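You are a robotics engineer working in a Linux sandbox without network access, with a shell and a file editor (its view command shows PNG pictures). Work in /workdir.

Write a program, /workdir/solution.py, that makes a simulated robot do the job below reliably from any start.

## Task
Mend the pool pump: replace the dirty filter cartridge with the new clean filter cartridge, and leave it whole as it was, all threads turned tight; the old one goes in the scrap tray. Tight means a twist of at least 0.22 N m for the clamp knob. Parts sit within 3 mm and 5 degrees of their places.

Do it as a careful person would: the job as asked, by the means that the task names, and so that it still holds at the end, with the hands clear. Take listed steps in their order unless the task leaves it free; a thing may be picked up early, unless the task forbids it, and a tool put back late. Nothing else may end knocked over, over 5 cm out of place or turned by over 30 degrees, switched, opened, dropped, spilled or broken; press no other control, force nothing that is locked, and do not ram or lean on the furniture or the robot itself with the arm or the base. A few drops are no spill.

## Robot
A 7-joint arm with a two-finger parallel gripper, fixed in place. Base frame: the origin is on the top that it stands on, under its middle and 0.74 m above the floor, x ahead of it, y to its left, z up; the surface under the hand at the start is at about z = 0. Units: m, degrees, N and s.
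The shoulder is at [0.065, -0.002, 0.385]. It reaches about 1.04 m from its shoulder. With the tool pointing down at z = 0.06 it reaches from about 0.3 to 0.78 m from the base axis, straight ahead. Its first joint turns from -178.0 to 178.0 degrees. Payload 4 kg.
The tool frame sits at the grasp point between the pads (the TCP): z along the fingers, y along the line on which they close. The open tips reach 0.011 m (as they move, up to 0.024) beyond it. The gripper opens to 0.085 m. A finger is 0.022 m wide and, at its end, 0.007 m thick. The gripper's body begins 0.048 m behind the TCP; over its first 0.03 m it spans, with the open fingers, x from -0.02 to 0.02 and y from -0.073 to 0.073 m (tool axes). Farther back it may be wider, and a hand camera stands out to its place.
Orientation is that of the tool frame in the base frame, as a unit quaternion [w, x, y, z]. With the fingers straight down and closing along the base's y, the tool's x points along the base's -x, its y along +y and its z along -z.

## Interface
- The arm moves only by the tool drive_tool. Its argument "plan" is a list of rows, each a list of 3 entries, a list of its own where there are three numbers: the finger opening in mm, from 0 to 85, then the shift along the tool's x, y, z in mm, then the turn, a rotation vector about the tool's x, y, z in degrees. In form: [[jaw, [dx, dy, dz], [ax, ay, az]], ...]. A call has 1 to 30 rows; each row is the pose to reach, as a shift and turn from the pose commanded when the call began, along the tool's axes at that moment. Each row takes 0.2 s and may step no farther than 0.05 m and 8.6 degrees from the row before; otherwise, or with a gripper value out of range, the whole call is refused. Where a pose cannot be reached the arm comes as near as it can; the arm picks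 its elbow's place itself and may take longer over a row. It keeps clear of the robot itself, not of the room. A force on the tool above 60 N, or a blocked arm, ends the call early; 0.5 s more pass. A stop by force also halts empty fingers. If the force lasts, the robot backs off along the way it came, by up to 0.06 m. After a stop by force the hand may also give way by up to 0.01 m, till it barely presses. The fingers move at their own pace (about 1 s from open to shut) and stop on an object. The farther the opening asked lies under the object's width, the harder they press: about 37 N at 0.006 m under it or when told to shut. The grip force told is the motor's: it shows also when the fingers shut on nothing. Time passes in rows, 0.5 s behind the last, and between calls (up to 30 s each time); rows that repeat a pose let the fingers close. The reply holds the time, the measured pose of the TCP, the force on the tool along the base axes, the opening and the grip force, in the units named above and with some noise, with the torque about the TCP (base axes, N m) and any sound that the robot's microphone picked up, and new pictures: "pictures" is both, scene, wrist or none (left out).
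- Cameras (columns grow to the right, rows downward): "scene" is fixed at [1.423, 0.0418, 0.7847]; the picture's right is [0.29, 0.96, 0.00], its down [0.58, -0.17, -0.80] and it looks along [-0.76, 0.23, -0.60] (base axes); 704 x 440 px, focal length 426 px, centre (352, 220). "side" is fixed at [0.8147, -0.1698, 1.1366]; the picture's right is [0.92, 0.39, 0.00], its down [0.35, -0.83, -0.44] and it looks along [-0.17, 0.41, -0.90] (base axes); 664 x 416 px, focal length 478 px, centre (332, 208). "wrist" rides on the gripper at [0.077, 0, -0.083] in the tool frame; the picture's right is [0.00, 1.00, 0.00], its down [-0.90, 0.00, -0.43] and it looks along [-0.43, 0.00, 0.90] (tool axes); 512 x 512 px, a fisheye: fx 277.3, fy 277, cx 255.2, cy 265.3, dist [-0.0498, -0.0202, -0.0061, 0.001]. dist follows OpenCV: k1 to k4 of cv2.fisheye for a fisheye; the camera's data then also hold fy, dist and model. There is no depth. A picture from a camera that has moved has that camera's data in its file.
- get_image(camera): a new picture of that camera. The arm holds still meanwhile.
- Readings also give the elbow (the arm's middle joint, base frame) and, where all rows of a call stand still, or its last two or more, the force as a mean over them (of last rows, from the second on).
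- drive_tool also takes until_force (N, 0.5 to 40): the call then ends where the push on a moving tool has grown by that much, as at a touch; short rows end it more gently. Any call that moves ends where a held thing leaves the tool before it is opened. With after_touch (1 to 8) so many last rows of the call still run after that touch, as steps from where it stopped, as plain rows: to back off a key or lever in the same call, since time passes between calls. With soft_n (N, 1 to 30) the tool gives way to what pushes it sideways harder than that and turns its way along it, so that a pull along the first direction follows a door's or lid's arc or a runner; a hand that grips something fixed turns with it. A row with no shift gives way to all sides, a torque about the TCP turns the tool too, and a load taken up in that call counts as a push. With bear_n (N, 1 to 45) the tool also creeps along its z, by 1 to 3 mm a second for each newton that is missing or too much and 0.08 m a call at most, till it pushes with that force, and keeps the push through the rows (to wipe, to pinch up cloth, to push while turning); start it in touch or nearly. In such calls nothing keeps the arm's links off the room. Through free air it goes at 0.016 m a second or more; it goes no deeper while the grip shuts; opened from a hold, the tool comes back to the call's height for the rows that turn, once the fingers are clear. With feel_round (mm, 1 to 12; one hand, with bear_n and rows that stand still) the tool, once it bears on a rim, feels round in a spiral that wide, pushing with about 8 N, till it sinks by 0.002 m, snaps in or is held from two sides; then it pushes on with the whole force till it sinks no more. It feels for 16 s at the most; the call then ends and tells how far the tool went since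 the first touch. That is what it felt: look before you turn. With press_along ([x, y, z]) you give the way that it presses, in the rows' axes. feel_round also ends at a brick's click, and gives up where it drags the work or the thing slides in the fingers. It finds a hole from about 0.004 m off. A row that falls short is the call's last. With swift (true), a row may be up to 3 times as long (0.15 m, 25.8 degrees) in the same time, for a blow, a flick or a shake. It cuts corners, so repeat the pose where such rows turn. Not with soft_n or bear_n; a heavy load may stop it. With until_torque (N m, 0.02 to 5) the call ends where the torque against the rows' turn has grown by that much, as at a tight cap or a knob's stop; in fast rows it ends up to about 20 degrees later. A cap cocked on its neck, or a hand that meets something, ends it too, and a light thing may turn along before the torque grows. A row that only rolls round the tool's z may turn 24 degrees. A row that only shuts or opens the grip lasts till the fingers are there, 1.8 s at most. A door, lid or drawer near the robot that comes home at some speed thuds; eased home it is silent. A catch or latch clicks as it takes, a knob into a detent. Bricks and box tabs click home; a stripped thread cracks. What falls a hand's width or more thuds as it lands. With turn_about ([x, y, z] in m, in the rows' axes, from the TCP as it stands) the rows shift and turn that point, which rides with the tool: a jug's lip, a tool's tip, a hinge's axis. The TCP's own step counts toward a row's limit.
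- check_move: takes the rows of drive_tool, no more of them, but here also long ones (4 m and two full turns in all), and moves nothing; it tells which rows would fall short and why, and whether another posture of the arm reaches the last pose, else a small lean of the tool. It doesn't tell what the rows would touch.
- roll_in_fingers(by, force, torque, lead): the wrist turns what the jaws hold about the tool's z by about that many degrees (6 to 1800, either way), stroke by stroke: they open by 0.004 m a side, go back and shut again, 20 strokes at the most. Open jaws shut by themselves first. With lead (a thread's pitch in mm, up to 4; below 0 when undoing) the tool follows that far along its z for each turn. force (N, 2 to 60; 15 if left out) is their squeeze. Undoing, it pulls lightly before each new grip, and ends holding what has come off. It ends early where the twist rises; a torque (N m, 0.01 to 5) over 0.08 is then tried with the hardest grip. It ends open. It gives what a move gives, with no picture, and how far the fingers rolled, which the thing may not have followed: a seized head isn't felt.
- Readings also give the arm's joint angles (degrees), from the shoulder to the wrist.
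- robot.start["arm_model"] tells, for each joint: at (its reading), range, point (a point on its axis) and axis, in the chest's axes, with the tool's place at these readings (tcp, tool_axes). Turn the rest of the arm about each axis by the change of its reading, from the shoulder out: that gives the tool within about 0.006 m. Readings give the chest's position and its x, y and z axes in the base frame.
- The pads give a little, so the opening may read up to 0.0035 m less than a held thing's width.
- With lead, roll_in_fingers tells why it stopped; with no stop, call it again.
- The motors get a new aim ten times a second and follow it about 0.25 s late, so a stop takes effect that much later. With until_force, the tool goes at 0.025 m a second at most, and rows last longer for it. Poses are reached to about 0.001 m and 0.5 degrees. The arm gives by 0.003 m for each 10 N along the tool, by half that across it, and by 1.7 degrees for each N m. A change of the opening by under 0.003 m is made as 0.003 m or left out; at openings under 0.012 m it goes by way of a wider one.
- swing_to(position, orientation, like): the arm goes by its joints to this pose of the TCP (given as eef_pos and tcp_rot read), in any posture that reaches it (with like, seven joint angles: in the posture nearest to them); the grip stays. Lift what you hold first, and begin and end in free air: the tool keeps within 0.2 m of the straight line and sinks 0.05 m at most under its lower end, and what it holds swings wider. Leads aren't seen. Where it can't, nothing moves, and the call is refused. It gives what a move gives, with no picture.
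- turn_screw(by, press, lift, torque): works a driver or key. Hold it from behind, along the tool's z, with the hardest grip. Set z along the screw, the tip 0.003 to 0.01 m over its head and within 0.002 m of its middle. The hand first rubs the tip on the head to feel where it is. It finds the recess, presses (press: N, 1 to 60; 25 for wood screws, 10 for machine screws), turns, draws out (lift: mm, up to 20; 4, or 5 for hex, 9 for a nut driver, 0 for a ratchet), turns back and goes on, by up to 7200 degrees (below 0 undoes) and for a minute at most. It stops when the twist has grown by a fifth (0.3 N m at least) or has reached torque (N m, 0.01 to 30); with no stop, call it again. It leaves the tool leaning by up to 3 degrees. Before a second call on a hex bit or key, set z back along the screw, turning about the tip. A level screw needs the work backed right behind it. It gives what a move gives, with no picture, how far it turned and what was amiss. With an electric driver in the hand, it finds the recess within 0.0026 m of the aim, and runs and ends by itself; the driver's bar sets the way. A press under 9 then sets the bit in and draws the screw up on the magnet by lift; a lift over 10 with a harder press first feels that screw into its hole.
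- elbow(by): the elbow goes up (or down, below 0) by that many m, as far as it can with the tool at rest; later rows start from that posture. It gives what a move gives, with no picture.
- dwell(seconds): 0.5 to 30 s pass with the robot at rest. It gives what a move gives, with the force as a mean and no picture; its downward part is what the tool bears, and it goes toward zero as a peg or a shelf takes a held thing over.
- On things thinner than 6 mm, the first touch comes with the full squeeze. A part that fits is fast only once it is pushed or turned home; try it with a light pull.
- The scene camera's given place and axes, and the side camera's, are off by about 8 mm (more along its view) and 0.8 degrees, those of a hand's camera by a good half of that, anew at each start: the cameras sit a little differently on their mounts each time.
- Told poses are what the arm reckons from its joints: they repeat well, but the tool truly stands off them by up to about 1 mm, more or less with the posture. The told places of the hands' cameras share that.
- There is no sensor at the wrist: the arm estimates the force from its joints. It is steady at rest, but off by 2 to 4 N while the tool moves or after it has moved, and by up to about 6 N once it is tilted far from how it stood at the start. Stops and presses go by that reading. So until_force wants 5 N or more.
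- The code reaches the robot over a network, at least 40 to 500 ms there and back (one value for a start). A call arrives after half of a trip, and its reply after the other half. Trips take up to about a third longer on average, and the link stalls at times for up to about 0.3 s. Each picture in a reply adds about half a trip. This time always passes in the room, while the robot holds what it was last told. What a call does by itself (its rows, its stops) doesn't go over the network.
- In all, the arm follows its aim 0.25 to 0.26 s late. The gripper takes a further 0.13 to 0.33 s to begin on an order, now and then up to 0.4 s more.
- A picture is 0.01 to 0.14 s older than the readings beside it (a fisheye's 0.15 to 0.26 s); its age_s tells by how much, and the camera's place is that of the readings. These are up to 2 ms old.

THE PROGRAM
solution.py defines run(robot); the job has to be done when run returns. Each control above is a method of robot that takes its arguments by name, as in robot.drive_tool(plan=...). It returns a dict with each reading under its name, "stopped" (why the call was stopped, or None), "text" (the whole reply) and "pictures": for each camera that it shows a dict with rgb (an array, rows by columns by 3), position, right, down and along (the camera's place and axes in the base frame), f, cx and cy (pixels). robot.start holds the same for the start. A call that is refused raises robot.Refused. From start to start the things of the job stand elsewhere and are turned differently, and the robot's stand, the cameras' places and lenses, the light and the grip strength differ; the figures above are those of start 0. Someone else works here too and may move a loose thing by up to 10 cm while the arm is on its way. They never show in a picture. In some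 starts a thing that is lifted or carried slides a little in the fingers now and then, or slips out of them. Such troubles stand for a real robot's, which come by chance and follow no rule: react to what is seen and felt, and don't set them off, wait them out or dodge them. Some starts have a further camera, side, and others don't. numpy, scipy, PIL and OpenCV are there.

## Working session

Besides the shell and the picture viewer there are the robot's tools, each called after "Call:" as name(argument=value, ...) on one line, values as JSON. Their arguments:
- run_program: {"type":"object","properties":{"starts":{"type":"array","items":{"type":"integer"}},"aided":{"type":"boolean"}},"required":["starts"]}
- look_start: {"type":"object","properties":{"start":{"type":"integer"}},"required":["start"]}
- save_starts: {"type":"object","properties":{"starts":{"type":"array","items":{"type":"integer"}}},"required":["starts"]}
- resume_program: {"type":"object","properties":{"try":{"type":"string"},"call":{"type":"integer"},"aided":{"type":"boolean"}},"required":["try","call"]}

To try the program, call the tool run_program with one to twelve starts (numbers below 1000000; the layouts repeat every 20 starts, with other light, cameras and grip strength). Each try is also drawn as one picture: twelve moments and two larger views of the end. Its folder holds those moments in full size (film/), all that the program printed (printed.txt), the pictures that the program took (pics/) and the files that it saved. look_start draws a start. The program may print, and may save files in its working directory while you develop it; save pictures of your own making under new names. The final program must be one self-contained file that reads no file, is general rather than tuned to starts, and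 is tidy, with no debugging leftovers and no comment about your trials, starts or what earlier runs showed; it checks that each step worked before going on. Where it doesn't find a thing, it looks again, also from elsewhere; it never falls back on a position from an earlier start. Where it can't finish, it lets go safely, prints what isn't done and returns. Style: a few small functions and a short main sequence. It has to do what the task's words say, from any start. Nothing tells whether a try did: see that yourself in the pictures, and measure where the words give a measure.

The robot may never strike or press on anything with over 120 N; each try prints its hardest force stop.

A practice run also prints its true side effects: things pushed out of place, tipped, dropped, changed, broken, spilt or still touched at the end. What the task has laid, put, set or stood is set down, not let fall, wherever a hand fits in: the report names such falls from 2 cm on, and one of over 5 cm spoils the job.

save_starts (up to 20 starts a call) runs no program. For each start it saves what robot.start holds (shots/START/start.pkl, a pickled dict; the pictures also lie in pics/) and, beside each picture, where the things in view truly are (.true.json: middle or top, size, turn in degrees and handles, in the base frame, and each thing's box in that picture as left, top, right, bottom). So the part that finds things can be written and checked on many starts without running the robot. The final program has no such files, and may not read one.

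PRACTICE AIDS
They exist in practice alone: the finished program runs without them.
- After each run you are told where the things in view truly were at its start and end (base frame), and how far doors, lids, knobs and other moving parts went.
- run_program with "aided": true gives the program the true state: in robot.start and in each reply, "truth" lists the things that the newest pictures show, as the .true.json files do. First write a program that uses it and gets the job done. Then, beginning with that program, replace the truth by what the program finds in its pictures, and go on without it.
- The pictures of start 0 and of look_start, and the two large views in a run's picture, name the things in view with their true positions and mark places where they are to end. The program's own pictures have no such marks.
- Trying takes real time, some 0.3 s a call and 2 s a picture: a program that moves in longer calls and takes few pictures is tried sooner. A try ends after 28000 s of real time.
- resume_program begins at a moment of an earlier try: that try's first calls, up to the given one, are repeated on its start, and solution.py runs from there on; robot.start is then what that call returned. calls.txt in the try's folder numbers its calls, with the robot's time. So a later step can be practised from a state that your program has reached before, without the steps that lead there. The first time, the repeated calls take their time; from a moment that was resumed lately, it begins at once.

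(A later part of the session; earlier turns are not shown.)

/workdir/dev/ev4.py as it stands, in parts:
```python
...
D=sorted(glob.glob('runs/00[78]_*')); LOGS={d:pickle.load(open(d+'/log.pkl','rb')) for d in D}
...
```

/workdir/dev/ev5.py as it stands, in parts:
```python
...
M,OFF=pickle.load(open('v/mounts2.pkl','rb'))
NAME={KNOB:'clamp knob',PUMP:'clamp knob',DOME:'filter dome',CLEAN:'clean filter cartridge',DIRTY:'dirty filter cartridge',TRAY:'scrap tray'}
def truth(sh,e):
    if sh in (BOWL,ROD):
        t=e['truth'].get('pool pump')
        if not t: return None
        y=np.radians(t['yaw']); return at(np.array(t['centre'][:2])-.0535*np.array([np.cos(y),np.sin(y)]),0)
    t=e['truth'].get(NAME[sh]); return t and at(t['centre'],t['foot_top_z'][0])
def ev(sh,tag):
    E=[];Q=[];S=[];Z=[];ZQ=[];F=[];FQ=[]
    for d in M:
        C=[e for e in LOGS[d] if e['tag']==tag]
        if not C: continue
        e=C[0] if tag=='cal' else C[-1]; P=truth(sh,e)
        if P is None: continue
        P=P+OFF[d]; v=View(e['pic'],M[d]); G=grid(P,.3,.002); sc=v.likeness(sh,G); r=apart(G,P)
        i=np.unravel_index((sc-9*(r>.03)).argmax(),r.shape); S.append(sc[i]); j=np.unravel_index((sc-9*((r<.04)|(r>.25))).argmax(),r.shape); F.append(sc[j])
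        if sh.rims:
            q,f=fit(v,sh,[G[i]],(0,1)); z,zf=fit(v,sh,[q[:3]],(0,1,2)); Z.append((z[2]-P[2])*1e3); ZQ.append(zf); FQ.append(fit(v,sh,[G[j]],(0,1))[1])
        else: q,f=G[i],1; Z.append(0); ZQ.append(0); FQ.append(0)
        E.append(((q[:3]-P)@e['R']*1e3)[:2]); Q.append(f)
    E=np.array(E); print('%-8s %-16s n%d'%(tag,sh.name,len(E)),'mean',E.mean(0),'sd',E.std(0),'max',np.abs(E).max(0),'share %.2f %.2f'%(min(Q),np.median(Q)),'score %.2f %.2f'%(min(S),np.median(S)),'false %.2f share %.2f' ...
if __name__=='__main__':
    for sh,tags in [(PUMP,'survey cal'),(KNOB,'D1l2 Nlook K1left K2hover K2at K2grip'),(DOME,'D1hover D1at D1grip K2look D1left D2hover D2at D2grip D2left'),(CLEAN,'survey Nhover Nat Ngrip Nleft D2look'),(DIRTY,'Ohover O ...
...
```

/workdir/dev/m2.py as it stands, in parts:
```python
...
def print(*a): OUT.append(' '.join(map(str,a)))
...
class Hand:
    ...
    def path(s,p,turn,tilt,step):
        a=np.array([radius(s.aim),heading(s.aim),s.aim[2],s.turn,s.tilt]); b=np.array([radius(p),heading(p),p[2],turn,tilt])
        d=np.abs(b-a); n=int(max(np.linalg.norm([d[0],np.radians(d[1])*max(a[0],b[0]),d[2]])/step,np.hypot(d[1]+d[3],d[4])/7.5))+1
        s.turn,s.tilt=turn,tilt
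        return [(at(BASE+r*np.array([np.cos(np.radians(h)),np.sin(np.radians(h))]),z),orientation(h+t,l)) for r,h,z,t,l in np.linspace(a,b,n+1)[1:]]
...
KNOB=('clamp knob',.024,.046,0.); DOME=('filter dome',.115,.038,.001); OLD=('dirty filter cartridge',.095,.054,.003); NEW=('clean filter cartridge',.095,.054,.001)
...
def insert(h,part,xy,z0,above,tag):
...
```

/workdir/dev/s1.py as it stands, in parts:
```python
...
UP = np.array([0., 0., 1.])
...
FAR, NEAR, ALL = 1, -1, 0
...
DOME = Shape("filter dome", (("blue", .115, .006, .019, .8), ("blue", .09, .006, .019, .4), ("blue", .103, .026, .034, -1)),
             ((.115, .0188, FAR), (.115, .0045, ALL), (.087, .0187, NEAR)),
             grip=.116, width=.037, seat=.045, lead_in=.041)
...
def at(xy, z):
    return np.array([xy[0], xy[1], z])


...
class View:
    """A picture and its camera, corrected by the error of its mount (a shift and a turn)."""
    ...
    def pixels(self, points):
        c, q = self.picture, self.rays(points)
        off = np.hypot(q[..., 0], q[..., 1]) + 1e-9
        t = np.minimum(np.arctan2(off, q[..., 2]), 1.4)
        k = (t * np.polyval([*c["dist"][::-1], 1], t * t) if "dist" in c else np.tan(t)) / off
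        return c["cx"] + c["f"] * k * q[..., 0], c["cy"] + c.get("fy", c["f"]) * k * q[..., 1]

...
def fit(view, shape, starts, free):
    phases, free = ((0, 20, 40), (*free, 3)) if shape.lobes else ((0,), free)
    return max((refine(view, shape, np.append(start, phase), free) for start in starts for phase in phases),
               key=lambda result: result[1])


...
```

```bash
cd /workdir && cat > dev/ev7.py <<'E'
import sys; sys.path.insert(0,'dev')
from ev5 import *
for d in M:
    T={e['tag']:e for e in LOGS[d]}; o=[]
    for sh,tags in [(DOME,'D1at D1l2 D1low'),(DOME,'D2at D2grip D2over D2near'),(KNOB,'K2at K2grip K2near'),(KNOB,'koff K1low')]:
        a=[];b=[]
        for t in tags.split():
            if t not in T: continue
            e=T[t]; P=truth(sh,e)
            if P is None: continue
            q,f=fit(View(e['pic'],M[d]),sh,[P+OFF[d]],(0,1)); a.append((e['R'].T@(q[:3]-e['p']))[1]*1e3); b.append((e['R'].T@(P-e['p']))[1]*1e3)
        o.append(f'{np.array(a)} T{np.array(b)}')
    print(d[9:],'OFFy %.1f'%(OFF[d]@T['D1at']['R'][:,1]*1e3),' | '.join(o))
E
python dev/ev7.py
```

```text
start0 OFFy 0.7 [1.4 1.2 1.3] T[ 0.3 -0.3  0.3] | [1.5 1.2 0.5 0.8] T[ 0.2 -0.5 -0.7 -0.1] | [1.4 0.2 0.8] T[ 0.2  0.1 -0.5] | [-0.3  0.6] T[-0.3 -0.3]
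start10 OFFy 0.3 [0.5 0.8 0.6] T[ 0.2 -0.1  0.5] | [0.6 1.  0.9 1.1] T[0.1 0.4 1.1 0.8] | [1.8 1.2 0.8] T[0.4 0.4 0.7] | [-0.6  1. ] T[-0.3  0.1]
start13 OFFy -1.9 [-1.1 -1.6 -1.9] T[ 0.4  0.1 -0.5] | [-1.8 -1.6 -0.9 -1.4] T[-0.4  0.3  0.1 -0.7] | [-2.3 -1.3 -1.4] T[-0.2 -0.1 -0.3] | [ 0.4 -1.6] T[-0.5 -0.4]
start18 OFFy -0.1 [-0.8 -0.4  0.3] T[-0.3  0.2  0.3] | [-0.8 -0.  -0.7 -0.5] T[-0.3  0.2  0.2  0.2] | [-1.6 -0.9 -0.5] T[-0.6 -0.4 -0.4] | [-0.6 -0.6] T[ 0.2 -0. ]
start2 OFFy 0.0 [-0.1 -0.1 -0.7] T[ 0.1  0.2 -0.3] | [] T[] | [] T[] | [ 0.7 -0.5] T[ 0.4 -0.6]
start6 OFFy 0.8 [0.8 0.2 0.2] T[ 0.8  0.1 -0.6] | [] T[] | [] T[] | [-0.8 -0.6] T[-0.2 -0.5]
start1 OFFy 0.4 [1.2 0.7 0.8] T[ 0.2  0.1 -0.3] | [0.7 0.5 0.6 0.9] T[-0.3 -0.1  0.2 -0.5] | [1.4 0.8 0.3] T[ 0.2 -0.6 -0.9] | [-0.4  0.6] T[-0.1 -0.7]
start11 OFFy 1.4 [1.5 1.4 1.1] T[0.1 0.4 0.3] | [1.2 1.4 0.7 1. ] T[0.3 0.4 0.2 0.6] | [1.1 1.3 1.6] T[0.5 0.2 0.9] | [-0.5  1.2] T[ 0.4 -0. ]
start12 OFFy 0.5 [-0.2  0.3  1. ] T[-0.9 -0.2 -0. ] | [] T[] | [] T[] | [-0.1  1. ] T[0.4 0.4]
start15 OFFy 0.9 [0.5 1.2 1.2] T[-0.7  0.7  0.4] | [0.4 0.9 1.2 1. ] T[ 0.1  0.8  0.4 -0.4] | [0.4 1.3 1.3] T[-0.5  0.6  1. ] | [-0.6  1.2] T[-1.   0.9]
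start16 OFFy 1.3 [1.5 0.8 0.7] T[0.5 0.6 0.6] | [0.1 0.7 0.7 0.6] T[-0.1  0.1  0.2 -0.3] | [1.2 1.3 1.4] T[0.5 0.7 0.8] | [-0.1  1.3] T[0.2 0.2]
start17 OFFy -0.8 [-0.5 -0.5 -1. ] T[ 0.5  0.7 -0.1] | [-0.7 -0.9 -0.6 -0.9] T[ 0.1 -0.1 -0.4 -0.2] | [-0.8 -0.9 -1. ] T[ 0.1 -0.3 -0.8] | [ 0.4 -0.9] T[-0.1 -0.3]
start19 OFFy 0.6 [1.1 0.3 0. ] T[ 0.3  0.2 -0.5] | [1.  0.8 0.2 0.1] T[ 0.4  0.4 -0.5 -0.2] | [0.2 0.2 0.6] T[ 0.7 -0.3  0.3] | [-0.4  0.2] T[0.6 0.3]
start3 OFFy 0.1 [-0.8 -0.5 -0.2] T[-0.7 -0.5 -0.5] | [-0.5 -0.4  0.3 -0.1] T[-0.4 -0.4 -0.1  0. ] | [ 0.8  0.1 -0.4] T[-0.1 -0.2 -0.1] | [ 0.8 -0.1] T[-0.1 -0.1]
start4 OFFy -0.8 [-1.3  0.5 -0. ] T[-0.6  0.9  0.5] | [-2.1 -0.2  0.2  0.6] T[-1.   0.2  0.8  0.8] | [-1.3 -0.   0.2] T[-0.5  0.6  0.5] | [-0.6 -0.4] T[0.2 0.2]
start5 OFFy -1.0 [-1.7 -1.  -0.5] T[-0.3 -0.1  0.2] | [-0.5 -0.1 -0.9 -1.2] T[ 0.1 -0.  -0.1 -0.4] | [-1.  -1.  -0.7] T[0.2 0.2 0.4] | [-0.2 -1. ] T[-0.1  0.3]
start8 OFFy 1.2 [1.4 0.6 0.4] T[ 0.4 -0.4 -0. ] | [0.6 0.5 0.3 0.3] T[ 0.2 -0.9 -0.5 -0.6] | [1.2 0.5 0.5] T[ 0.3 -1.  -0.5] | [-0.8  0.6] T[ 0.9 -0.6]
start9 OFFy 0.3 [0.2 0.5 0.3] T[ 0.1 -0.2 -0. ] | [0.5 0.1 0.1 0.2] T[ 0.1  0.  -0.6 -0.4] | [ 0.7 -0.2  0.3] T[ 0.9 -0.2 -0.4] | [-0.3 -0.3] T[-0.2 -0.9]
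```

```bash
cd /workdir && python - <<'E'
import sys; sys.path.insert(0,'dev')
from ev5 import *
np.set_printoptions(precision=2)
for d in ['runs/007_start13','runs/008_start11']:
    print(d,OFF[d]*1e3)
    for e in LOGS[d]:
        if e['tag'] in ('survey','cal','undo','koff','kup','K1low','D1at','K2near','do'):
            c=e['pic']; A=np.array([c['right'],c['down'],c['along']])@e['R']
            s=''
            if e['tag'] in ('undo','koff','kup','K1low','K2near','do'):
                v=View(c,M[d]); P=truth(KNOB,e); q,f=fit(v,KNOB,[P+OFF[d]],(0,1)); s=(np.array(v.pixels(q[:3]+.022*UP)),round(f,2),e['R'].T@(P-e['p'])*1e3,e['w'])
            print(e['tag'],e['R'].T@(c['position']-e['p'])*1e3,A[0]*1e3,A[2,0]*1e3,s)
E
```

```text
runs/007_start13 [-1.9   0.44  0.  ]
survey [ 76.4   -1.11 -82.79] [   1.57 1000.03    1.63] -432.0183428075864 
cal [ 76.43  -1.06 -83.11] [ -0.08 999.98   1.93] -431.1170088604277 
cal [ 75.2    0.46 -83.3 ] [   1.34 1000.04   -0.7 ] -431.481250037458 
cal [ 76.58  -1.23 -83.21] [   1.12 1000.01    1.83] -430.5652194701348 
cal [ 78.26   0.1  -82.73] [  -0.28 1000.01    0.91] -429.4192205530548 
cal [ 76.3   -1.32 -82.91] [   2.82 1000.03    2.03] -429.77070472999054 
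undo [ 77.74   0.25 -83.22] [  2.85 999.96  -2.82] -428.7257855516353 (array([251.7 , 348.94]), np.float64(0.84), array([-0.28,  0.01, 24.  ]), 0.0443)
undo [ 78.08   0.48 -82.8 ] [   0.07 1000.02   -1.5 ] -428.93268962263863 (array([251.61, 347.41]), np.float64(0.84), array([ 0.09, -0.18, 24.6 ]), 0.0443)
koff [ 77.69   0.61 -82.83] [ -0.15 999.97  -0.65] -427.8372787931535 (array([252.15, 347.41]), np.float64(0.93), array([ 0.01, -0.49, 24.4 ]), 0.0454)
kup [ 76.18  -1.02 -82.87] [   1.57 1000.03    3.2 ] -430.6715624080998 (array([252.22, 347.75]), np.float64(0.96), array([-0.16,  0.46, 24.9 ]), 0.0454)
K1low [ 76.51  -1.38 -82.89] [   0.65 1000.04    0.53] -431.4319394129076 (array([252.07, 347.55]), np.float64(0.96), array([-0.25, -0.38, 24.5 ]), 0.0454)
D1at [ 76.24  -0.92 -82.63] [   0.05 1000.03    0.6 ] -430.50586360662817 
K2near [ 76.86  -1.11 -82.86] [   2.02 1000.05    2.47] -430.8443035948813 (array([252.27, 347.34]), np.float64(0.98), array([ 0.67, -0.25, 24.6 ]), 0.0454)
do [ 76.38   0.89 -82.81] [  -0.42 1000.03   -1.81] -429.92847743110946 (array([251.6, 351.5]), np.float64(0.67), array([-0.45, -0.36, 23.1 ]), 0.0443)
do [ 76.96   1.07 -83.02] [  0.12 999.98  -2.61] -431.5511893178885 (array([252.6 , 350.67]), np.float64(0.89), array([ 0.53, -0.16, 23.3 ]), 0.0454)
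do [ 77.75  -1.02 -82.65] [   1.49 1000.03    1.9 ] -430.0841754844491 (array([252.15, 349.05]), np.float64(0.71), array([-0.42,  0.17, 23.2 ]), 0.0454)
runs/008_start11 [ 0.3  -1.53  0.  ]
survey [ 77.41   1.15 -82.31] [ -0.33 999.96   1.47] -433.6711444374282 
cal [ 76.84   1.36 -83.25] [  -1.54 1000.01   -0.51] -428.6576921923574 
cal [ 78.31  -0.05 -82.9 ] [   0.59 1000.02    3.71] -429.6077558692212 
cal [ 77.1    0.74 -82.68] [  -2.46 1000.03   -1.11] -431.314581522358 
cal [ 75.94  -0.08 -82.69] [ -3.35 999.97  -1.33] -433.4042804704474 
cal [ 77.06   1.41 -82.81] [   1.37 1000.04    0.41] -428.91557758122946 
undo [ 76.03  -0.93 -83.01] [   1.98 1000.      1.11] -430.86806935271795 (array([259.05, 344.4 ]), np.float64(0.8), array([-0.43,  0.  , 23.9 ]), 0.0444)
undo [ 76.11  -0.9  -82.77] [ -0.64 999.96  -0.3 ] -433.0744310019282 (array([259.25, 342.3 ]), np.float64(0.78), array([ 0.04,  0.18, 24.3 ]), 0.0444)
koff [ 76.42  -0.75 -82.43] [   0.08 1000.02   -0.2 ] -431.4554138316889 (array([259.97, 342.67]), np.float64(0.63), array([ 0.17,  0.36, 25.1 ]), 0.0456)
kup [ 76.34   1.59 -83.11] [  -2.55 1000.02    0.37] -429.24465302058917 (array([259.39, 342.02]), np.float64(0.84), array([-0.8 ,  0.27, 24.1 ]), 0.0456)
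K1low [ 76.39   0.99 -83.18] [  -2.13 1000.04   -2.28] -429.40768039870096 (array([259.51, 342.49]), np.float64(0.8), array([-0.09, -0.02, 24.9 ]), 0.0456)
D1at [ 77.06   1.19 -82.47] [  -0.25 1000.06   -1.9 ] -429.84959805563676 
K2near [ 77.08   1.51 -83.41] [  0.64 999.99  -0.48] -428.810815000989 (array([259.36, 343.04]), np.float64(0.83), array([ 0.18,  0.89, 23.4 ]), 0.0456)
do [ 77.75  -1.02 -82.62] [ -0.4  999.97   1.02] -431.84352713042705 (array([259.07, 344.37]), np.float64(0.84), array([-0.41, -0.68, 23.6 ]), 0.0444)
do [ 77.36  -0.73 -82.7 ] [ -1.15 999.95   2.03] -430.10328215426125 (array([259.7 , 343.16]), np.float64(0.69), array([ 0.48,  0.35, 23.5 ]), 0.0456)
do [ 75.81   0.12 -82.69] [   4.98 1000.05   -1.09] -430.5252569092487 (array([259.74, 342.78]), np.float64(0.82), array([-0.03, -0.38, 23.5 ]), 0.0441)
```

```bash
cd /workdir && python - <<'E'
import sys; sys.path.insert(0,'dev')
from ev5 import *
np.set_printoptions(precision=2)
c=LOGS[D[0]][0]['pic']
A0=np.mean([np.array([e['pic'][k] for k in('right','down','along')])@e['R'] for d in D for e in LOGS[d]],0); print(A0*1000)
m0=np.mean([e['R'].T@(e['pic']['position']-e['p']) for d in D for e in LOGS[d] if e['tag']=='cal'],0); print(m0*1e3)
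for d in D:
    a=[];b=[];t=[];u=[];tilt=[];tilt2=[]
    for e in LOGS[d]:
        if not e['tag'].endswith(('hover','at','near','over','left','l2','l1','low','look')): continue
        R=np.array([e['pic'][k] for k in('right','down','along')]).T@A0; q=e['pic']['position']-R@[.077,0,-.083]
        a.append(e['p']-e['aim']); b.append(q-e['aim'])
        if abs(R[2,2])>.999: tilt.append(R[:2,2]); tilt2.append(e['R'][:2,2])
    a=np.array(a)*1e3;b=np.array(b)*1e3
    print(d[9:],'eef-aim',a.mean(0),a.std(0),'cam-aim',b.mean(0),b.std(0),'cam-eef sd',(b-a).std(0),'OFF',OFF[d][:2]*1e3,'tilt sd',np.std(tilt,0)*1e3,np.std(tilt2,0)*1e3)
d='runs/007_start13'
for e in LOGS[d]:
    R=np.array([e['pic'][k] for k in('right','down','along')]).T@A0; q=e['pic']['position']-R@[.077,0,-.083]
    print(e['tag'],(e['p']-e['aim'])*1e3,(q-e['aim'])*1e3)
E
```

```text
[[   0.21 1000.      0.33]
 [-902.73    0.34 -430.21]
 [-430.21   -0.21  902.73]]
[ 76.78   0.13 -82.83]
start0 eef-aim [-0.02  0.56 -0.09] [0.27 0.36 0.4 ] cam-aim [-0.79 -0.37 -0.17] [0.25 0.37 0.3 ] cam-eef sd [0.17 0.27 0.26] OFF [-0.47 -1.13] tilt sd [2.01 1.83] [2.37 1.94]
start10 eef-aim [-0.05 -0.13  0.07] [0.35 0.26 0.38] cam-aim [ 0.88  0.02 -0.22] [0.31 0.28 0.3 ] cam-eef sd [0.27 0.19 0.29] OFF [0.61 0.78] tilt sd [1.39 1.95] [1.61 1.94]
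start13 eef-aim [-0.05 -0.4   0.01] [0.34 0.34 0.34] cam-aim [-1.36 -0.54 -0.21] [0.35 0.32 0.37] cam-eef sd [0.26 0.25 0.28] OFF [-1.9   0.44] tilt sd [1.47 2.59] [1.46 3.1 ]
start18 eef-aim [-0.    0.03 -0.06] [0.37 0.27 0.56] cam-aim [-0.9   0.54 -0.29] [0.37 0.27 0.49] cam-eef sd [0.19 0.2  0.29] OFF [-0.67  0.28] tilt sd [1.67 2.02] [2.18 2.34]
start2 eef-aim [ 0.03  0.13 -0.07] [0.29 0.35 0.46] cam-aim [ 1.06  0.22 -0.29] [0.28 0.32 0.43] cam-eef sd [0.19 0.22 0.21] OFF [ 1.51 -0.37] tilt sd [12.12  5.33] [12.32  5.39]
start6 eef-aim [-0.47  0.3  -0.09] [0.28 0.35 0.33] cam-aim [-0.82 -1.03 -0.33] [0.28 0.32 0.38] cam-eef sd [0.24 0.24 0.27] OFF [-0.04 -2.04] tilt sd [1.98 1.04] [1.53 1.5 ]
start1 eef-aim [-0.   -0.2  -0.13] [0.28 0.33 0.65] cam-aim [ 0.13 -0.71 -0.23] [0.3  0.32 0.58] cam-eef sd [0.18 0.17 0.15] OFF [ 0.15 -0.49] tilt sd [2.01 2.3 ] [1.93 2.55]
start11 eef-aim [-0.33 -0.21  0.16] [0.38 0.32 0.46] cam-aim [-0.55 -1.32 -0.21] [0.3  0.29 0.33] cam-eef sd [0.24 0.24 0.36] OFF [ 0.3  -1.53] tilt sd [14.59  4.49] [14.92  4.41]
start12 eef-aim [ 0.2  -0.61  0.1 ] [0.41 0.32 0.34] cam-aim [ 0.43 -1.33 -0.2 ] [0.32 0.43 0.32] cam-eef sd [0.27 0.22 0.3 ] OFF [ 0.22 -0.54] tilt sd [0.94 2.51] [1.51 3.28]
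start15 eef-aim [ 0.13 -0.14  0.11] [0.32 0.4  0.35] cam-aim [ 1.27 -0.61 -0.23] [0.3  0.36 0.32] cam-eef sd [0.29 0.23 0.24] OFF [ 1.02 -0.02] tilt sd [1.71 2.  ] [1.9 2. ]
start16 eef-aim [-0.48 -0.37 -0.23] [0.3  0.38 0.49] cam-aim [ 0.48 -0.35 -0.49] [0.24 0.36 0.39] cam-eef sd [0.18 0.17 0.24] OFF [1.42 0.01] tilt sd [1.58 1.75] [2.06 1.89]
start17 eef-aim [-0.21  0.04  0.04] [0.33 0.27 0.46] cam-aim [-0.8   0.57 -0.22] [0.34 0.26 0.49] cam-eef sd [0.17 0.15 0.19] OFF [-0.43  0.69] tilt sd [1.43 2.56] [1.61 2.58]
start19 eef-aim [-0.46  0.07 -0.11] [0.27 0.38 0.36] cam-aim [-1.21 -0.23 -0.38] [0.27 0.29 0.31] cam-eef sd [0.25 0.22 0.25] OFF [-0.39 -0.51] tilt sd [15.69  4.92] [15.68  4.78]
start3 eef-aim [ 0.22  0.21 -0.19] [0.33 0.31 0.44] cam-aim [ 0.23  0.95 -0.33] [0.38 0.25 0.32] cam-eef sd [0.19 0.23 0.34] OFF [0.27 0.41] tilt sd [1.43 1.81] [1.56 1.89]
start4 eef-aim [-0.3  -0.56 -0.06] [0.36 0.3  0.45] cam-aim [-1.29 -0.38 -0.16] [0.33 0.3  0.39] cam-eef sd [0.23 0.19 0.26] OFF [-1.64  1.28] tilt sd [1.76 2.18] [2.24 2.5 ]
start5 eef-aim [-0.32 -0.19 -0.14] [0.3  0.27 0.4 ] cam-aim [-1.38  0.6  -0.32] [0.32 0.22 0.33] cam-eef sd [0.17 0.18 0.22] OFF [-0.83  1.28] tilt sd [2.13 2.01] [2.32 2.11]
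start8 eef-aim [0.01 0.05 0.04] [0.27 0.34 0.48] cam-aim [ 0.67 -0.56 -0.1 ] [0.26 0.31 0.33] cam-eef sd [0.19 0.24 0.37] OFF [ 0.05 -1.41] tilt sd [1.36 1.58] [1.42 2.08]
start9 eef-aim [-0.23  0.02 -0.06] [0.31 0.32 0.39] cam-aim [-0.79 -1.13 -0.33] [0.27 0.33 0.34] cam-eef sd [0.19 0.23 0.24] OFF [-0.02 -0.91] tilt sd [1.32 2.47] [1.46 2.7 ]
survey [-1.    0.02  0.1 ] [-2.32 -0.24  0.05]
cal [ 0.12 -0.26 -0.6 ] [-1.25 -0.38 -0.41]
cal [0.17 0.12 0.  ] [-1.75  0.76  0.41]
cal [-0.48 -0.46 -0.3 ] [-1.85 -0.38 -0.05]
cal [ 0.63 -0.61 -0.2 ] [-0.69 -0.36 -0.54]
cal [ 0.  -0.7 -0.2] [-1.43 -0.81 -0.32]
undo [-0.3 -0.1  1. ] [-1.4   0.14  1.09]
pull [-0.2 -0.1  0. ] [-1.43  0.21 -0.06]
undo [0.   0.2  1.78] [-1.35  0.21  1.46]
koff [-0.2  -0.6   0.61] [-1.31 -0.41  0.24]
kup [-0.4  0.3  0.9] [-1.81 -0.04  0.81]
K1low [0.5 0.1 0.5] [-0.93 -0.35  0.5 ]
K1touch [-0.3  0.4  0. ] [-1.58  0.32 -0.38]
K1left [ 0.2 -0.5  0.1] [-1.11 -0.21  0.15]
D1hover [ 0.2 -0.5 -0.4] [-0.91 -0.68 -0.69]
D1at [-0.3 -0.1  0.1] [-1.49 -0.44 -0.25]
D1grip [-0.3 -0.1  0.1] [-1.33 -0.41 -0.16]
D1l1 [ 0.2 -0.3 -0.2] [-1.51 -1.03 -0.95]
D1l2 [ 0.  -0.8  0.3] [-1.23 -0.67  0.11]
D1low [ 0.7 -0.3  0.1] [-1.45 -0.26 -0.46]
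D1touch [0.1 0.1 0. ] [-1.17 -0.16 -0.26]
D1left [0.1 0.3 0.1] [-1.39  0.07  0.08]
Ohover [ 0.3 -0.5 -0.3] [-1.07 -0.85 -0.4 ]
Oat [-0.5 -0.7 -0.7] [-1.66 -0.83 -0.57]
Ogrip [-0.3 -0.6  0.2] [-1.66 -0.84 -0.11]
Ol1 [-0.6 -0.1  0.6] [-1.79 -0.03  0.08]
Ol2 [-0.6  0.1 -0.1] [-1.88 -0.11 -0.48]
Olow [0.4 0.2 0.7] [-0.99 -0.12  0.36]
Otouch [-0.3  0.7  0. ] [-1.42  0.58 -0.33]
Oleft [ 0.3 -0.4  0.3] [-0.88 -0.51  0.07]
Nhover [-0.4 -0.8 -0.2] [-1.92 -0.86 -0.6 ]
Nat [-0.6 -0.5  0.2] [-1.67 -0.22  0.23]
Ngrip [-0.3 -0.4  0.4] [-1.61 -0.49  0.17]
Nl1 [-0.2 -0.1  0. ] [-1.21 -0.33 -0.02]
Nl2 [-0.3 -0.7 -0.4] [-1.89 -0.94 -0.68]
Nlook [-0.27 -0.11  0.  ] [-2.32  0.13  0.39]
Nover [ 0.3 -0.6 -0.1] [-0.83 -0.87 -0.26]
Nnear [ 0.2 -0.8  0. ] [-1.27 -0.57 -0.78]
Ntouch [-0.4 -0.2  0. ] [-1.38 -0.3  -0.07]
Nleft [-0.5 -0.2 -0.5] [-1.46 -0.22 -0.55]
D2hover [-0.1 -0.2  0.1] [-1.26 -0.4  -0.1 ]
D2at [-0.4 -0.7 -0.4] [-1.7  -0.54 -0.44]
D2grip [ 0.2 -0.1 -0.6] [-1.4  -0.46 -0.73]
D2l1 [-0.  -0.4  0.1] [-1.26 -0.37 -0.14]
D2l2 [ 0.2 -1.1 -0.1] [-1.06 -1.05 -0.1 ]
D2look [-0.67 -0.01  0.9 ] [-1.89 -0.56  0.2 ]
D2over [ 0.  -0.6  0.1] [-1.18 -1.04 -0.91]
D2near [ 0.4 -0.3 -0.5] [-0.96 -0.6  -0.49]
D2touch [0.  0.1 0. ] [-1.43  0.11 -0.19]
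D2left [-0.4 -0.5  0.2] [-1.26 -0.55  0.25]
K2hover [-0.1 -0.7 -0.1] [-1.23 -0.83 -0.4 ]
K2at [ 0.2 -0.1  0.2] [-1.07 -0.47 -0.05]
K2grip [ 0.1 -0.2  0.6] [-1.08 -0.3   0.28]
K2l1 [ 0.  -0.8 -0.1] [-1.28 -0.78 -0.33]
K2l2 [ 0.  -0.8  0.1] [-1.08 -1.02  0.01]
K2look [-0.17 -0.71  0.  ] [-1.66 -0.88 -0.06]
K2over [ 0.1  0.  -0.5] [-1.09 -0.47 -0.39]
K2near [-0.2 -0.7  0.1] [-1.33 -0.43  0.01]
K2touch [ 0.5 -0.3  0. ] [-0.68 -0.54 -0.26]
do [-0.2  -0.6  -1.43] [-1.35 -0.33 -1.63]
do [-0.3   0.4  -1.38] [-1.59  0.18 -1.25]
do [0. 0. 0.] [-1.3   0.02 -0.37]
fin [0. 0. 0.] [-1.26 -0.21 -0.01]
fin [0. 0. 0.] [-1.16 -0.23 -0.18]
fin [0. 0. 0.] [-1.16 -0.18 -0.16]
end [ 0.6 -0.4  0. ] [-0.48 -0.24 -0.22]
```

```bash
cd /workdir && python - <<'E'
s=open('dev/ev4.py').read()
s=s.replace("if __name__=='__main__':","""for L in LOGS.values():
    ax=lambda c: np.array([c[k] for k in('right','down','along')])
    dl=np.mean([e['pic']['position']-e['p']-e['R']@[.077,0,-.083] for e in L],0)
    for e in L: e['pic']['position']=e['pic']['position']-dl
if __name__=='__main__':""")
open('dev/ev4.py','w').write(s)
E
python dev/ev4.py | cut -c1-200 | awk '{print}' | sed 's/.*\] \[\(.*\)\] \[\(.*\)\] \[\(.*\)\] rms/\2 | \3 | /' ; cat > dev/ev6.py <<'E'
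import sys; sys.path.insert(0,'dev')
from ev5 import *
import ev5
for rims in [DOME.rims,((.115,.0188,ALL),(.115,.0045,ALL)),((.115,.0188,FAR),(.115,.0045,ALL))]:
  sh=replace(DOME,rims=rims); NAME[sh]='filter dome'; print(rims)
  for t in 'D1hover D1at D1grip K2look D2hover D2at D2grip D2left'.split(): ev(sh,t)
  for g,tags in [('D1grip','D1touch'),('D2grip','D2near D2touch')]:
    R={t:[] for t in [g]+tags.split()}
    for d in M:
        T={e['tag']:e for e in LOGS[d]}
        if g not in T or tags.split()[-1] not in T: continue
        e=T[g]; P=truth(sh,e); q,f=fit(View(e['pic'],M[d]),sh,[at(e['p'],P[2])],(0,1)); hold=e['R'].T@(q[:3]-e['p']); R[g].append((hold[0]*1e3,hold[1]*1e3,f)); z0=P[2]-e['p'][2]
        for t in tags.split():
            e=T[t]; p=e['p']+e['R']@hold; q,f=fit(View(e['pic'],M[d]),sh,[p-s*UP for s in np.arange(0,.021,.004)],(2,)); P=truth(sh,e)
            if P is not None: R[t].append(((q[2]-P[2])*1e3,(q[2]-p[2])*1e3,f))
    for t,r in R.items(): r=np.array(r); print(t,r[:,0],'share %.2f'%r[:,2].min())
print([ (d,[(e['tag'],e['truth']['filter dome']['tilt'],(truth(DOME,e)-e['p'])*1e3) for e in LOGS[d] if e['tag'] in('D2grip','D2l1','D2l2','D2look','D2near','D2touch','D2felt')]) for d in D[-1:]])
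E
python dev/ev6.py
```

```text
 0.1 -0.3 | 10.   9.7  9.9  9.9 10.  |  0.17 0.6s
-0.3  0.7 |  9.9  9.7  9.2  9.9 10.  |  0.18 0.6s
-0.8  0.5 | 10.   9.9  9.6  9.6  9.6 |  0.26 0.4s
 0.3 -0.1 |  9.4  9.7  3.1  9.9 10.  |  0.35 0.5s
 0.4 -0.5 |  9.4  9.7  9.6  9.9 10.  |  0.21 0.6s
 0.3 -0.9 | 9.5 9.9 9.7 9.6 9.6 |  0.20 0.6s
-0.   0.2 |  9.5 10.   9.9  9.5 10.  |  0.17 0.5s
 0.6 -0.5 |  9.5  9.5  9.7  9.6 10.  |  0.22 0.5s
0.  0.3 |  9.4  9.4  9.7  9.9 10.  |  0.22 0.4s
0.  0.5 | 10.  10.   3.6  9.4  9.3 |  0.45 0.6s
 0.5 -0.  | 10.   9.9 10.   9.6  9.3 |  0.22 0.5s
0.3 0.1 |  9.6  9.7  9.   9.9 10.  |  0.28 0.5s
 0.4 -0.1 |  9.4  9.2  9.7  9.4 10.  |  0.18 0.5s
 0.4 -0.4 |  9.9  9.5  9.6 10.  10.  |  0.16 0.4s
-0.7  1.1 | 10.   9.9  6.  10.  10.  |  0.36 0.4s
0.1 0.5 |  9.7  9.6  9.6  9.9 10.  |  0.25 0.5s
-0.7 -0.9 |  9.5  9.7  3.1  9.9 10.  |  0.36 0.6s
0.4 0.3 | 10.   9.9  9.7  9.7  9.8 |  0.20 0.6s
((0.115, 0.0188, 1), (0.115, 0.0045, 0), (0.087, 0.0187, -1))
D1hover  filter dome      n18 mean [-0.7  0.1] sd [0.5 0.3] max [1.5 0.9] share 0.63 0.80 score 1.00 1.05 false 0.77 share 0.53 | z -1.9 sd 0.6 max 2.9 sh 0.79
D1at     filter dome      n18 mean [-1.1 -0. ] sd [0.7 0.4] max [2.4 0.8] share 0.54 0.64 score 0.84 0.90 false 0.48 share 0.46 | z -2.4 sd 0.5 max 3.1 sh 0.72
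D1grip   filter dome      n18 mean [-1.3 -0.1] sd [0.8 0.5] max [2.8 0.9] share 0.45 0.56 score 0.73 0.86 false 0.50 share 0.42 | z -2.7 sd 0.4 max 3.6 sh 0.67
K2look   filter dome      n15 mean [-0.3  0.6] sd [0.6 0.7] max [2.1 2.4] share 0.71 0.78 score 1.16 1.18 false 0.21 share 0.30 | z -1.1 sd 2.1 max 5.4 sh 0.64
D2hover  filter dome      n15 mean [-0.4 -0. ] sd [0.6 0.4] max [1.5 0.8] share 0.94 0.98 score 0.99 1.02 false 0.63 share 0.31 | z 0.5 sd 0.5 max 1.1 sh 0.96
D2at     filter dome      n15 mean [-0.6 -0.1] sd [0.7 0.5] max [1.7 1. ] share 0.78 0.97 score 0.81 0.93 false 0.20 share 0.35 | z 0.8 sd 0.7 max 2.4 sh 0.93
D2grip   filter dome      n15 mean [-0.5 -0. ] sd [0.6 0.5] max [1.6 0.8] share 0.69 0.87 score 0.69 0.88 false 0.51 share 0.34 | z 0.7 sd 0.6 max 1.5 sh 0.79
D2left   filter dome      n15 mean [-0.7  0.1] sd [0.6 0.4] max [1.8 1. ] share 0.60 0.79 score 1.01 1.05 false 0.21 share 0.36 | z -2.0 sd 0.8 max 3.6 sh 0.75
D1grip [-2.2 -1.4 -1.7  0.4  0.2 -2.7 -0.6 -0.6 -2.  -0.6 -1.  -0.3 -1.8 -1.5 -2.8  0.1 -1.5 -0.5] share 0.43
D1touch [-1.5 -1.1 -1.4  0.3  0.3 -0.9  0.2  0.3 -0.1  0.1 -0.8  0.1 -1.9 -0.3 -1.7  0.8  0.1 -0.4] share 0.51
D2grip [-0.  -1.   0.5 -1.  -0.3 -1.  -1.5  0.8  0.4  0.5 -1.2 -0.7  0.5 -2.4  0.1] share 0.69
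D2near [ 0.6  0.3  0.3 -0.3 -0.  -0.9  0.1  1.   0.4  0.   0.3  0.4 -0.1 -0.5  2. ] share 0.55
D2touch [ 0.1  0.  -0.3 -0.1  0.  -0.6 -0.1  0.8  0.  -0.5 -0.  -0.3 -0.4 -0.6  4.7] share 0.48
((0.115, 0.0188, 0), (0.115, 0.0045, 0))
D1hover  filter dome      n18 mean [-0.5  0.1] sd [0.4 0.3] max [1.  0.9] share 0.76 0.84 score 1.00 1.05 false 0.77 share 0.67 | z 0.2 sd 0.8 max 1.7 sh 0.80
D1at     filter dome      n18 mean [-0.7 -0.1] sd [0.4 0.4] max [1.4 0.8] share 0.71 0.79 score 0.84 0.90 false 0.48 share 0.45 | z 0.8 sd 0.5 max 1.6 sh 0.74
D1grip   filter dome      n18 mean [-0.5 -0.1] sd [0.4 0.5] max [1.1 1.1] share 0.56 0.68 score 0.73 0.86 false 0.50 share 0.43 | z -1.4 sd 0.8 max 3.3 sh 0.60
K2look   filter dome      n15 mean [-0.3  0.6] sd [0.6 0.7] max [2.  2.4] share 0.72 0.76 score 1.16 1.18 false 0.21 share 0.29 | z -1.0 sd 2.2 max 5.8 sh 0.62
D2hover  filter dome      n15 mean [-0.4 -0. ] sd [0.6 0.4] max [1.5 0.8] share 0.93 0.98 score 0.99 1.02 false 0.63 share 0.38 | z 0.4 sd 0.8 max 1.5 sh 0.93
D2at     filter dome      n15 mean [-0.7 -0.1] sd [0.7 0.5] max [1.7 0.9] share 0.84 0.94 score 0.81 0.93 false 0.20 share 0.33 | z 0.2 sd 1.0 max 1.7 sh 0.94
D2grip   filter dome      n15 mean [-0.6  0. ] sd [0.6 0.5] max [1.7 0.8] share 0.71 0.81 score 0.69 0.88 false 0.51 share 0.36 | z -0.4 sd 0.9 max 2.0 sh 0.73
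D2left   filter dome      n15 mean [-0.2  0.2] sd [0.7 0.4] max [1.4 1.1] share 0.74 0.81 score 1.01 1.05 false 0.21 share 0.34 | z 0.3 sd 1.0 max 1.8 sh 0.73
D1grip [ 0.   0.2 -0.   0.4  0.1 -2.  -0.6 -0.6 -2.  -0.6  0.1 -0.3  0.2 -1.6 -0.5  0.3 -1.5 -0.4] share 0.58
D1touch [ 0.3  0.5  0.1  0.3  0.3 -0.3  0.3  0.3 -0.1  0.3  0.2  0.2  0.  -0.4  0.6  0.9  0.2 -0.3] share 0.53
D2grip [-0.  -1.1  0.4 -1.  -0.4 -1.  -1.6  0.8  0.2  0.2 -1.4 -0.9  0.7 -2.6  0.1] share 0.71
D2near [ 0.6  0.2  0.3 -0.3 -0.  -1.   0.1  1.   0.4 -0.2  0.2  0.3  0.  -0.6  1.9] share 0.49
D2touch [ 0.1 -0.  -0.4 -0.2  0.  -0.6 -0.1  0.8 -0.1 -0.7 -0.  -0.5 -0.2 -0.7  1. ] share 0.51
((0.115, 0.0188, 1), (0.115, 0.0045, 0))
D1hover  filter dome      n18 mean [-0.4  0.1] sd [0.4 0.3] max [1.2 0.8] share 0.70 0.79 score 1.00 1.05 false 0.77 share 0.60 | z 0.6 sd 1.4 max 2.5 sh 0.73
D1at     filter dome      n18 mean [-0.7 -0.1] sd [0.4 0.3] max [1.5 0.8] share 0.74 0.82 score 0.84 0.90 false 0.48 share 0.48 | z 0.5 sd 0.5 max 1.5 sh 0.75
D1grip   filter dome      n18 mean [-0.5 -0.1] sd [0.4 0.5] max [1.  1.2] share 0.58 0.72 score 0.73 0.86 false 0.50 share 0.45 | z -1.5 sd 1.8 max 4.6 sh 0.49
K2look   filter dome      n15 mean [-0.3  0.6] sd [0.6 0.7] max [1.8 2.4] share 0.64 0.79 score 1.16 1.18 false 0.21 share 0.28 | z -1.2 sd 2.0 max 4.5 sh 0.64
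D2hover  filter dome      n15 mean [-0.5 -0. ] sd [0.6 0.4] max [1.5 0.8] share 0.94 0.98 score 0.99 1.02 false 0.63 share 0.34 | z 0.2 sd 0.5 max 1.3 sh 0.95
D2at     filter dome      n15 mean [-0.7 -0.1] sd [0.7 0.5] max [1.8 0.9] share 0.90 1.00 score 0.81 0.93 false 0.20 share 0.38 | z -0.1 sd 0.8 max 1.7 sh 0.97
D2grip   filter dome      n15 mean [-0.6  0. ] sd [0.6 0.5] max [1.7 0.8] share 0.76 0.87 score 0.69 0.88 false 0.51 share 0.41 | z -1.2 sd 1.0 max 3.1 sh 0.76
D2left   filter dome      n15 mean [-0.2  0.1] sd [0.7 0.4] max [1.4 1. ] share 0.71 0.79 score 1.01 1.05 false 0.21 share 0.37 | z 1.1 sd 0.9 max 3.0 sh 0.69
D1grip [-0.1  0.2 -0.   0.4  0.3 -1.9 -0.6 -0.5 -1.9 -0.5  0.1 -0.3  0.2 -1.5 -0.4  0.2 -1.5 -0.4] share 0.60
D1touch [ 0.3  0.5  0.1  0.4  0.4 -0.1  0.3  0.4 -0.   0.3  0.2  0.2  0.  -0.3  0.5  0.8  0.2 -0.3] share 0.54
D2grip [-0.1 -1.1  0.4 -1.3 -0.5 -1.1 -1.6  0.7  0.2  0.3 -1.4 -0.8  0.6 -2.6  0.1] share 0.76
D2near [ 0.5  0.2  0.3 -0.5 -0.1 -1.1  0.   0.9  0.4 -0.   0.2  0.3  0.  -0.6  2. ] share 0.55
D2touch [ 0.1 -0.2 -0.4 -0.3 -0.1 -0.7 -0.2  0.7 -0.1 -0.7 -0.1 -0.4 -0.2 -0.7  1. ] share 0.48
[('runs/008_start9', [('D2grip', 0, array([   0.4,    0. , -115.3])), ('D2l1', 0, array([   0.6,    0.6, -115.6])), ('D2l2', 0, array([  -0.2,    0.4, -120.3])), ('D2look', 0, array([  -0.3,   -0.2, -132.1])), ('D2near', 1, array([  -1. ,   -0.5, -132.6])), ('D2touch', 0, array([  -0.1,    0.1, -132.2]))])]
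```

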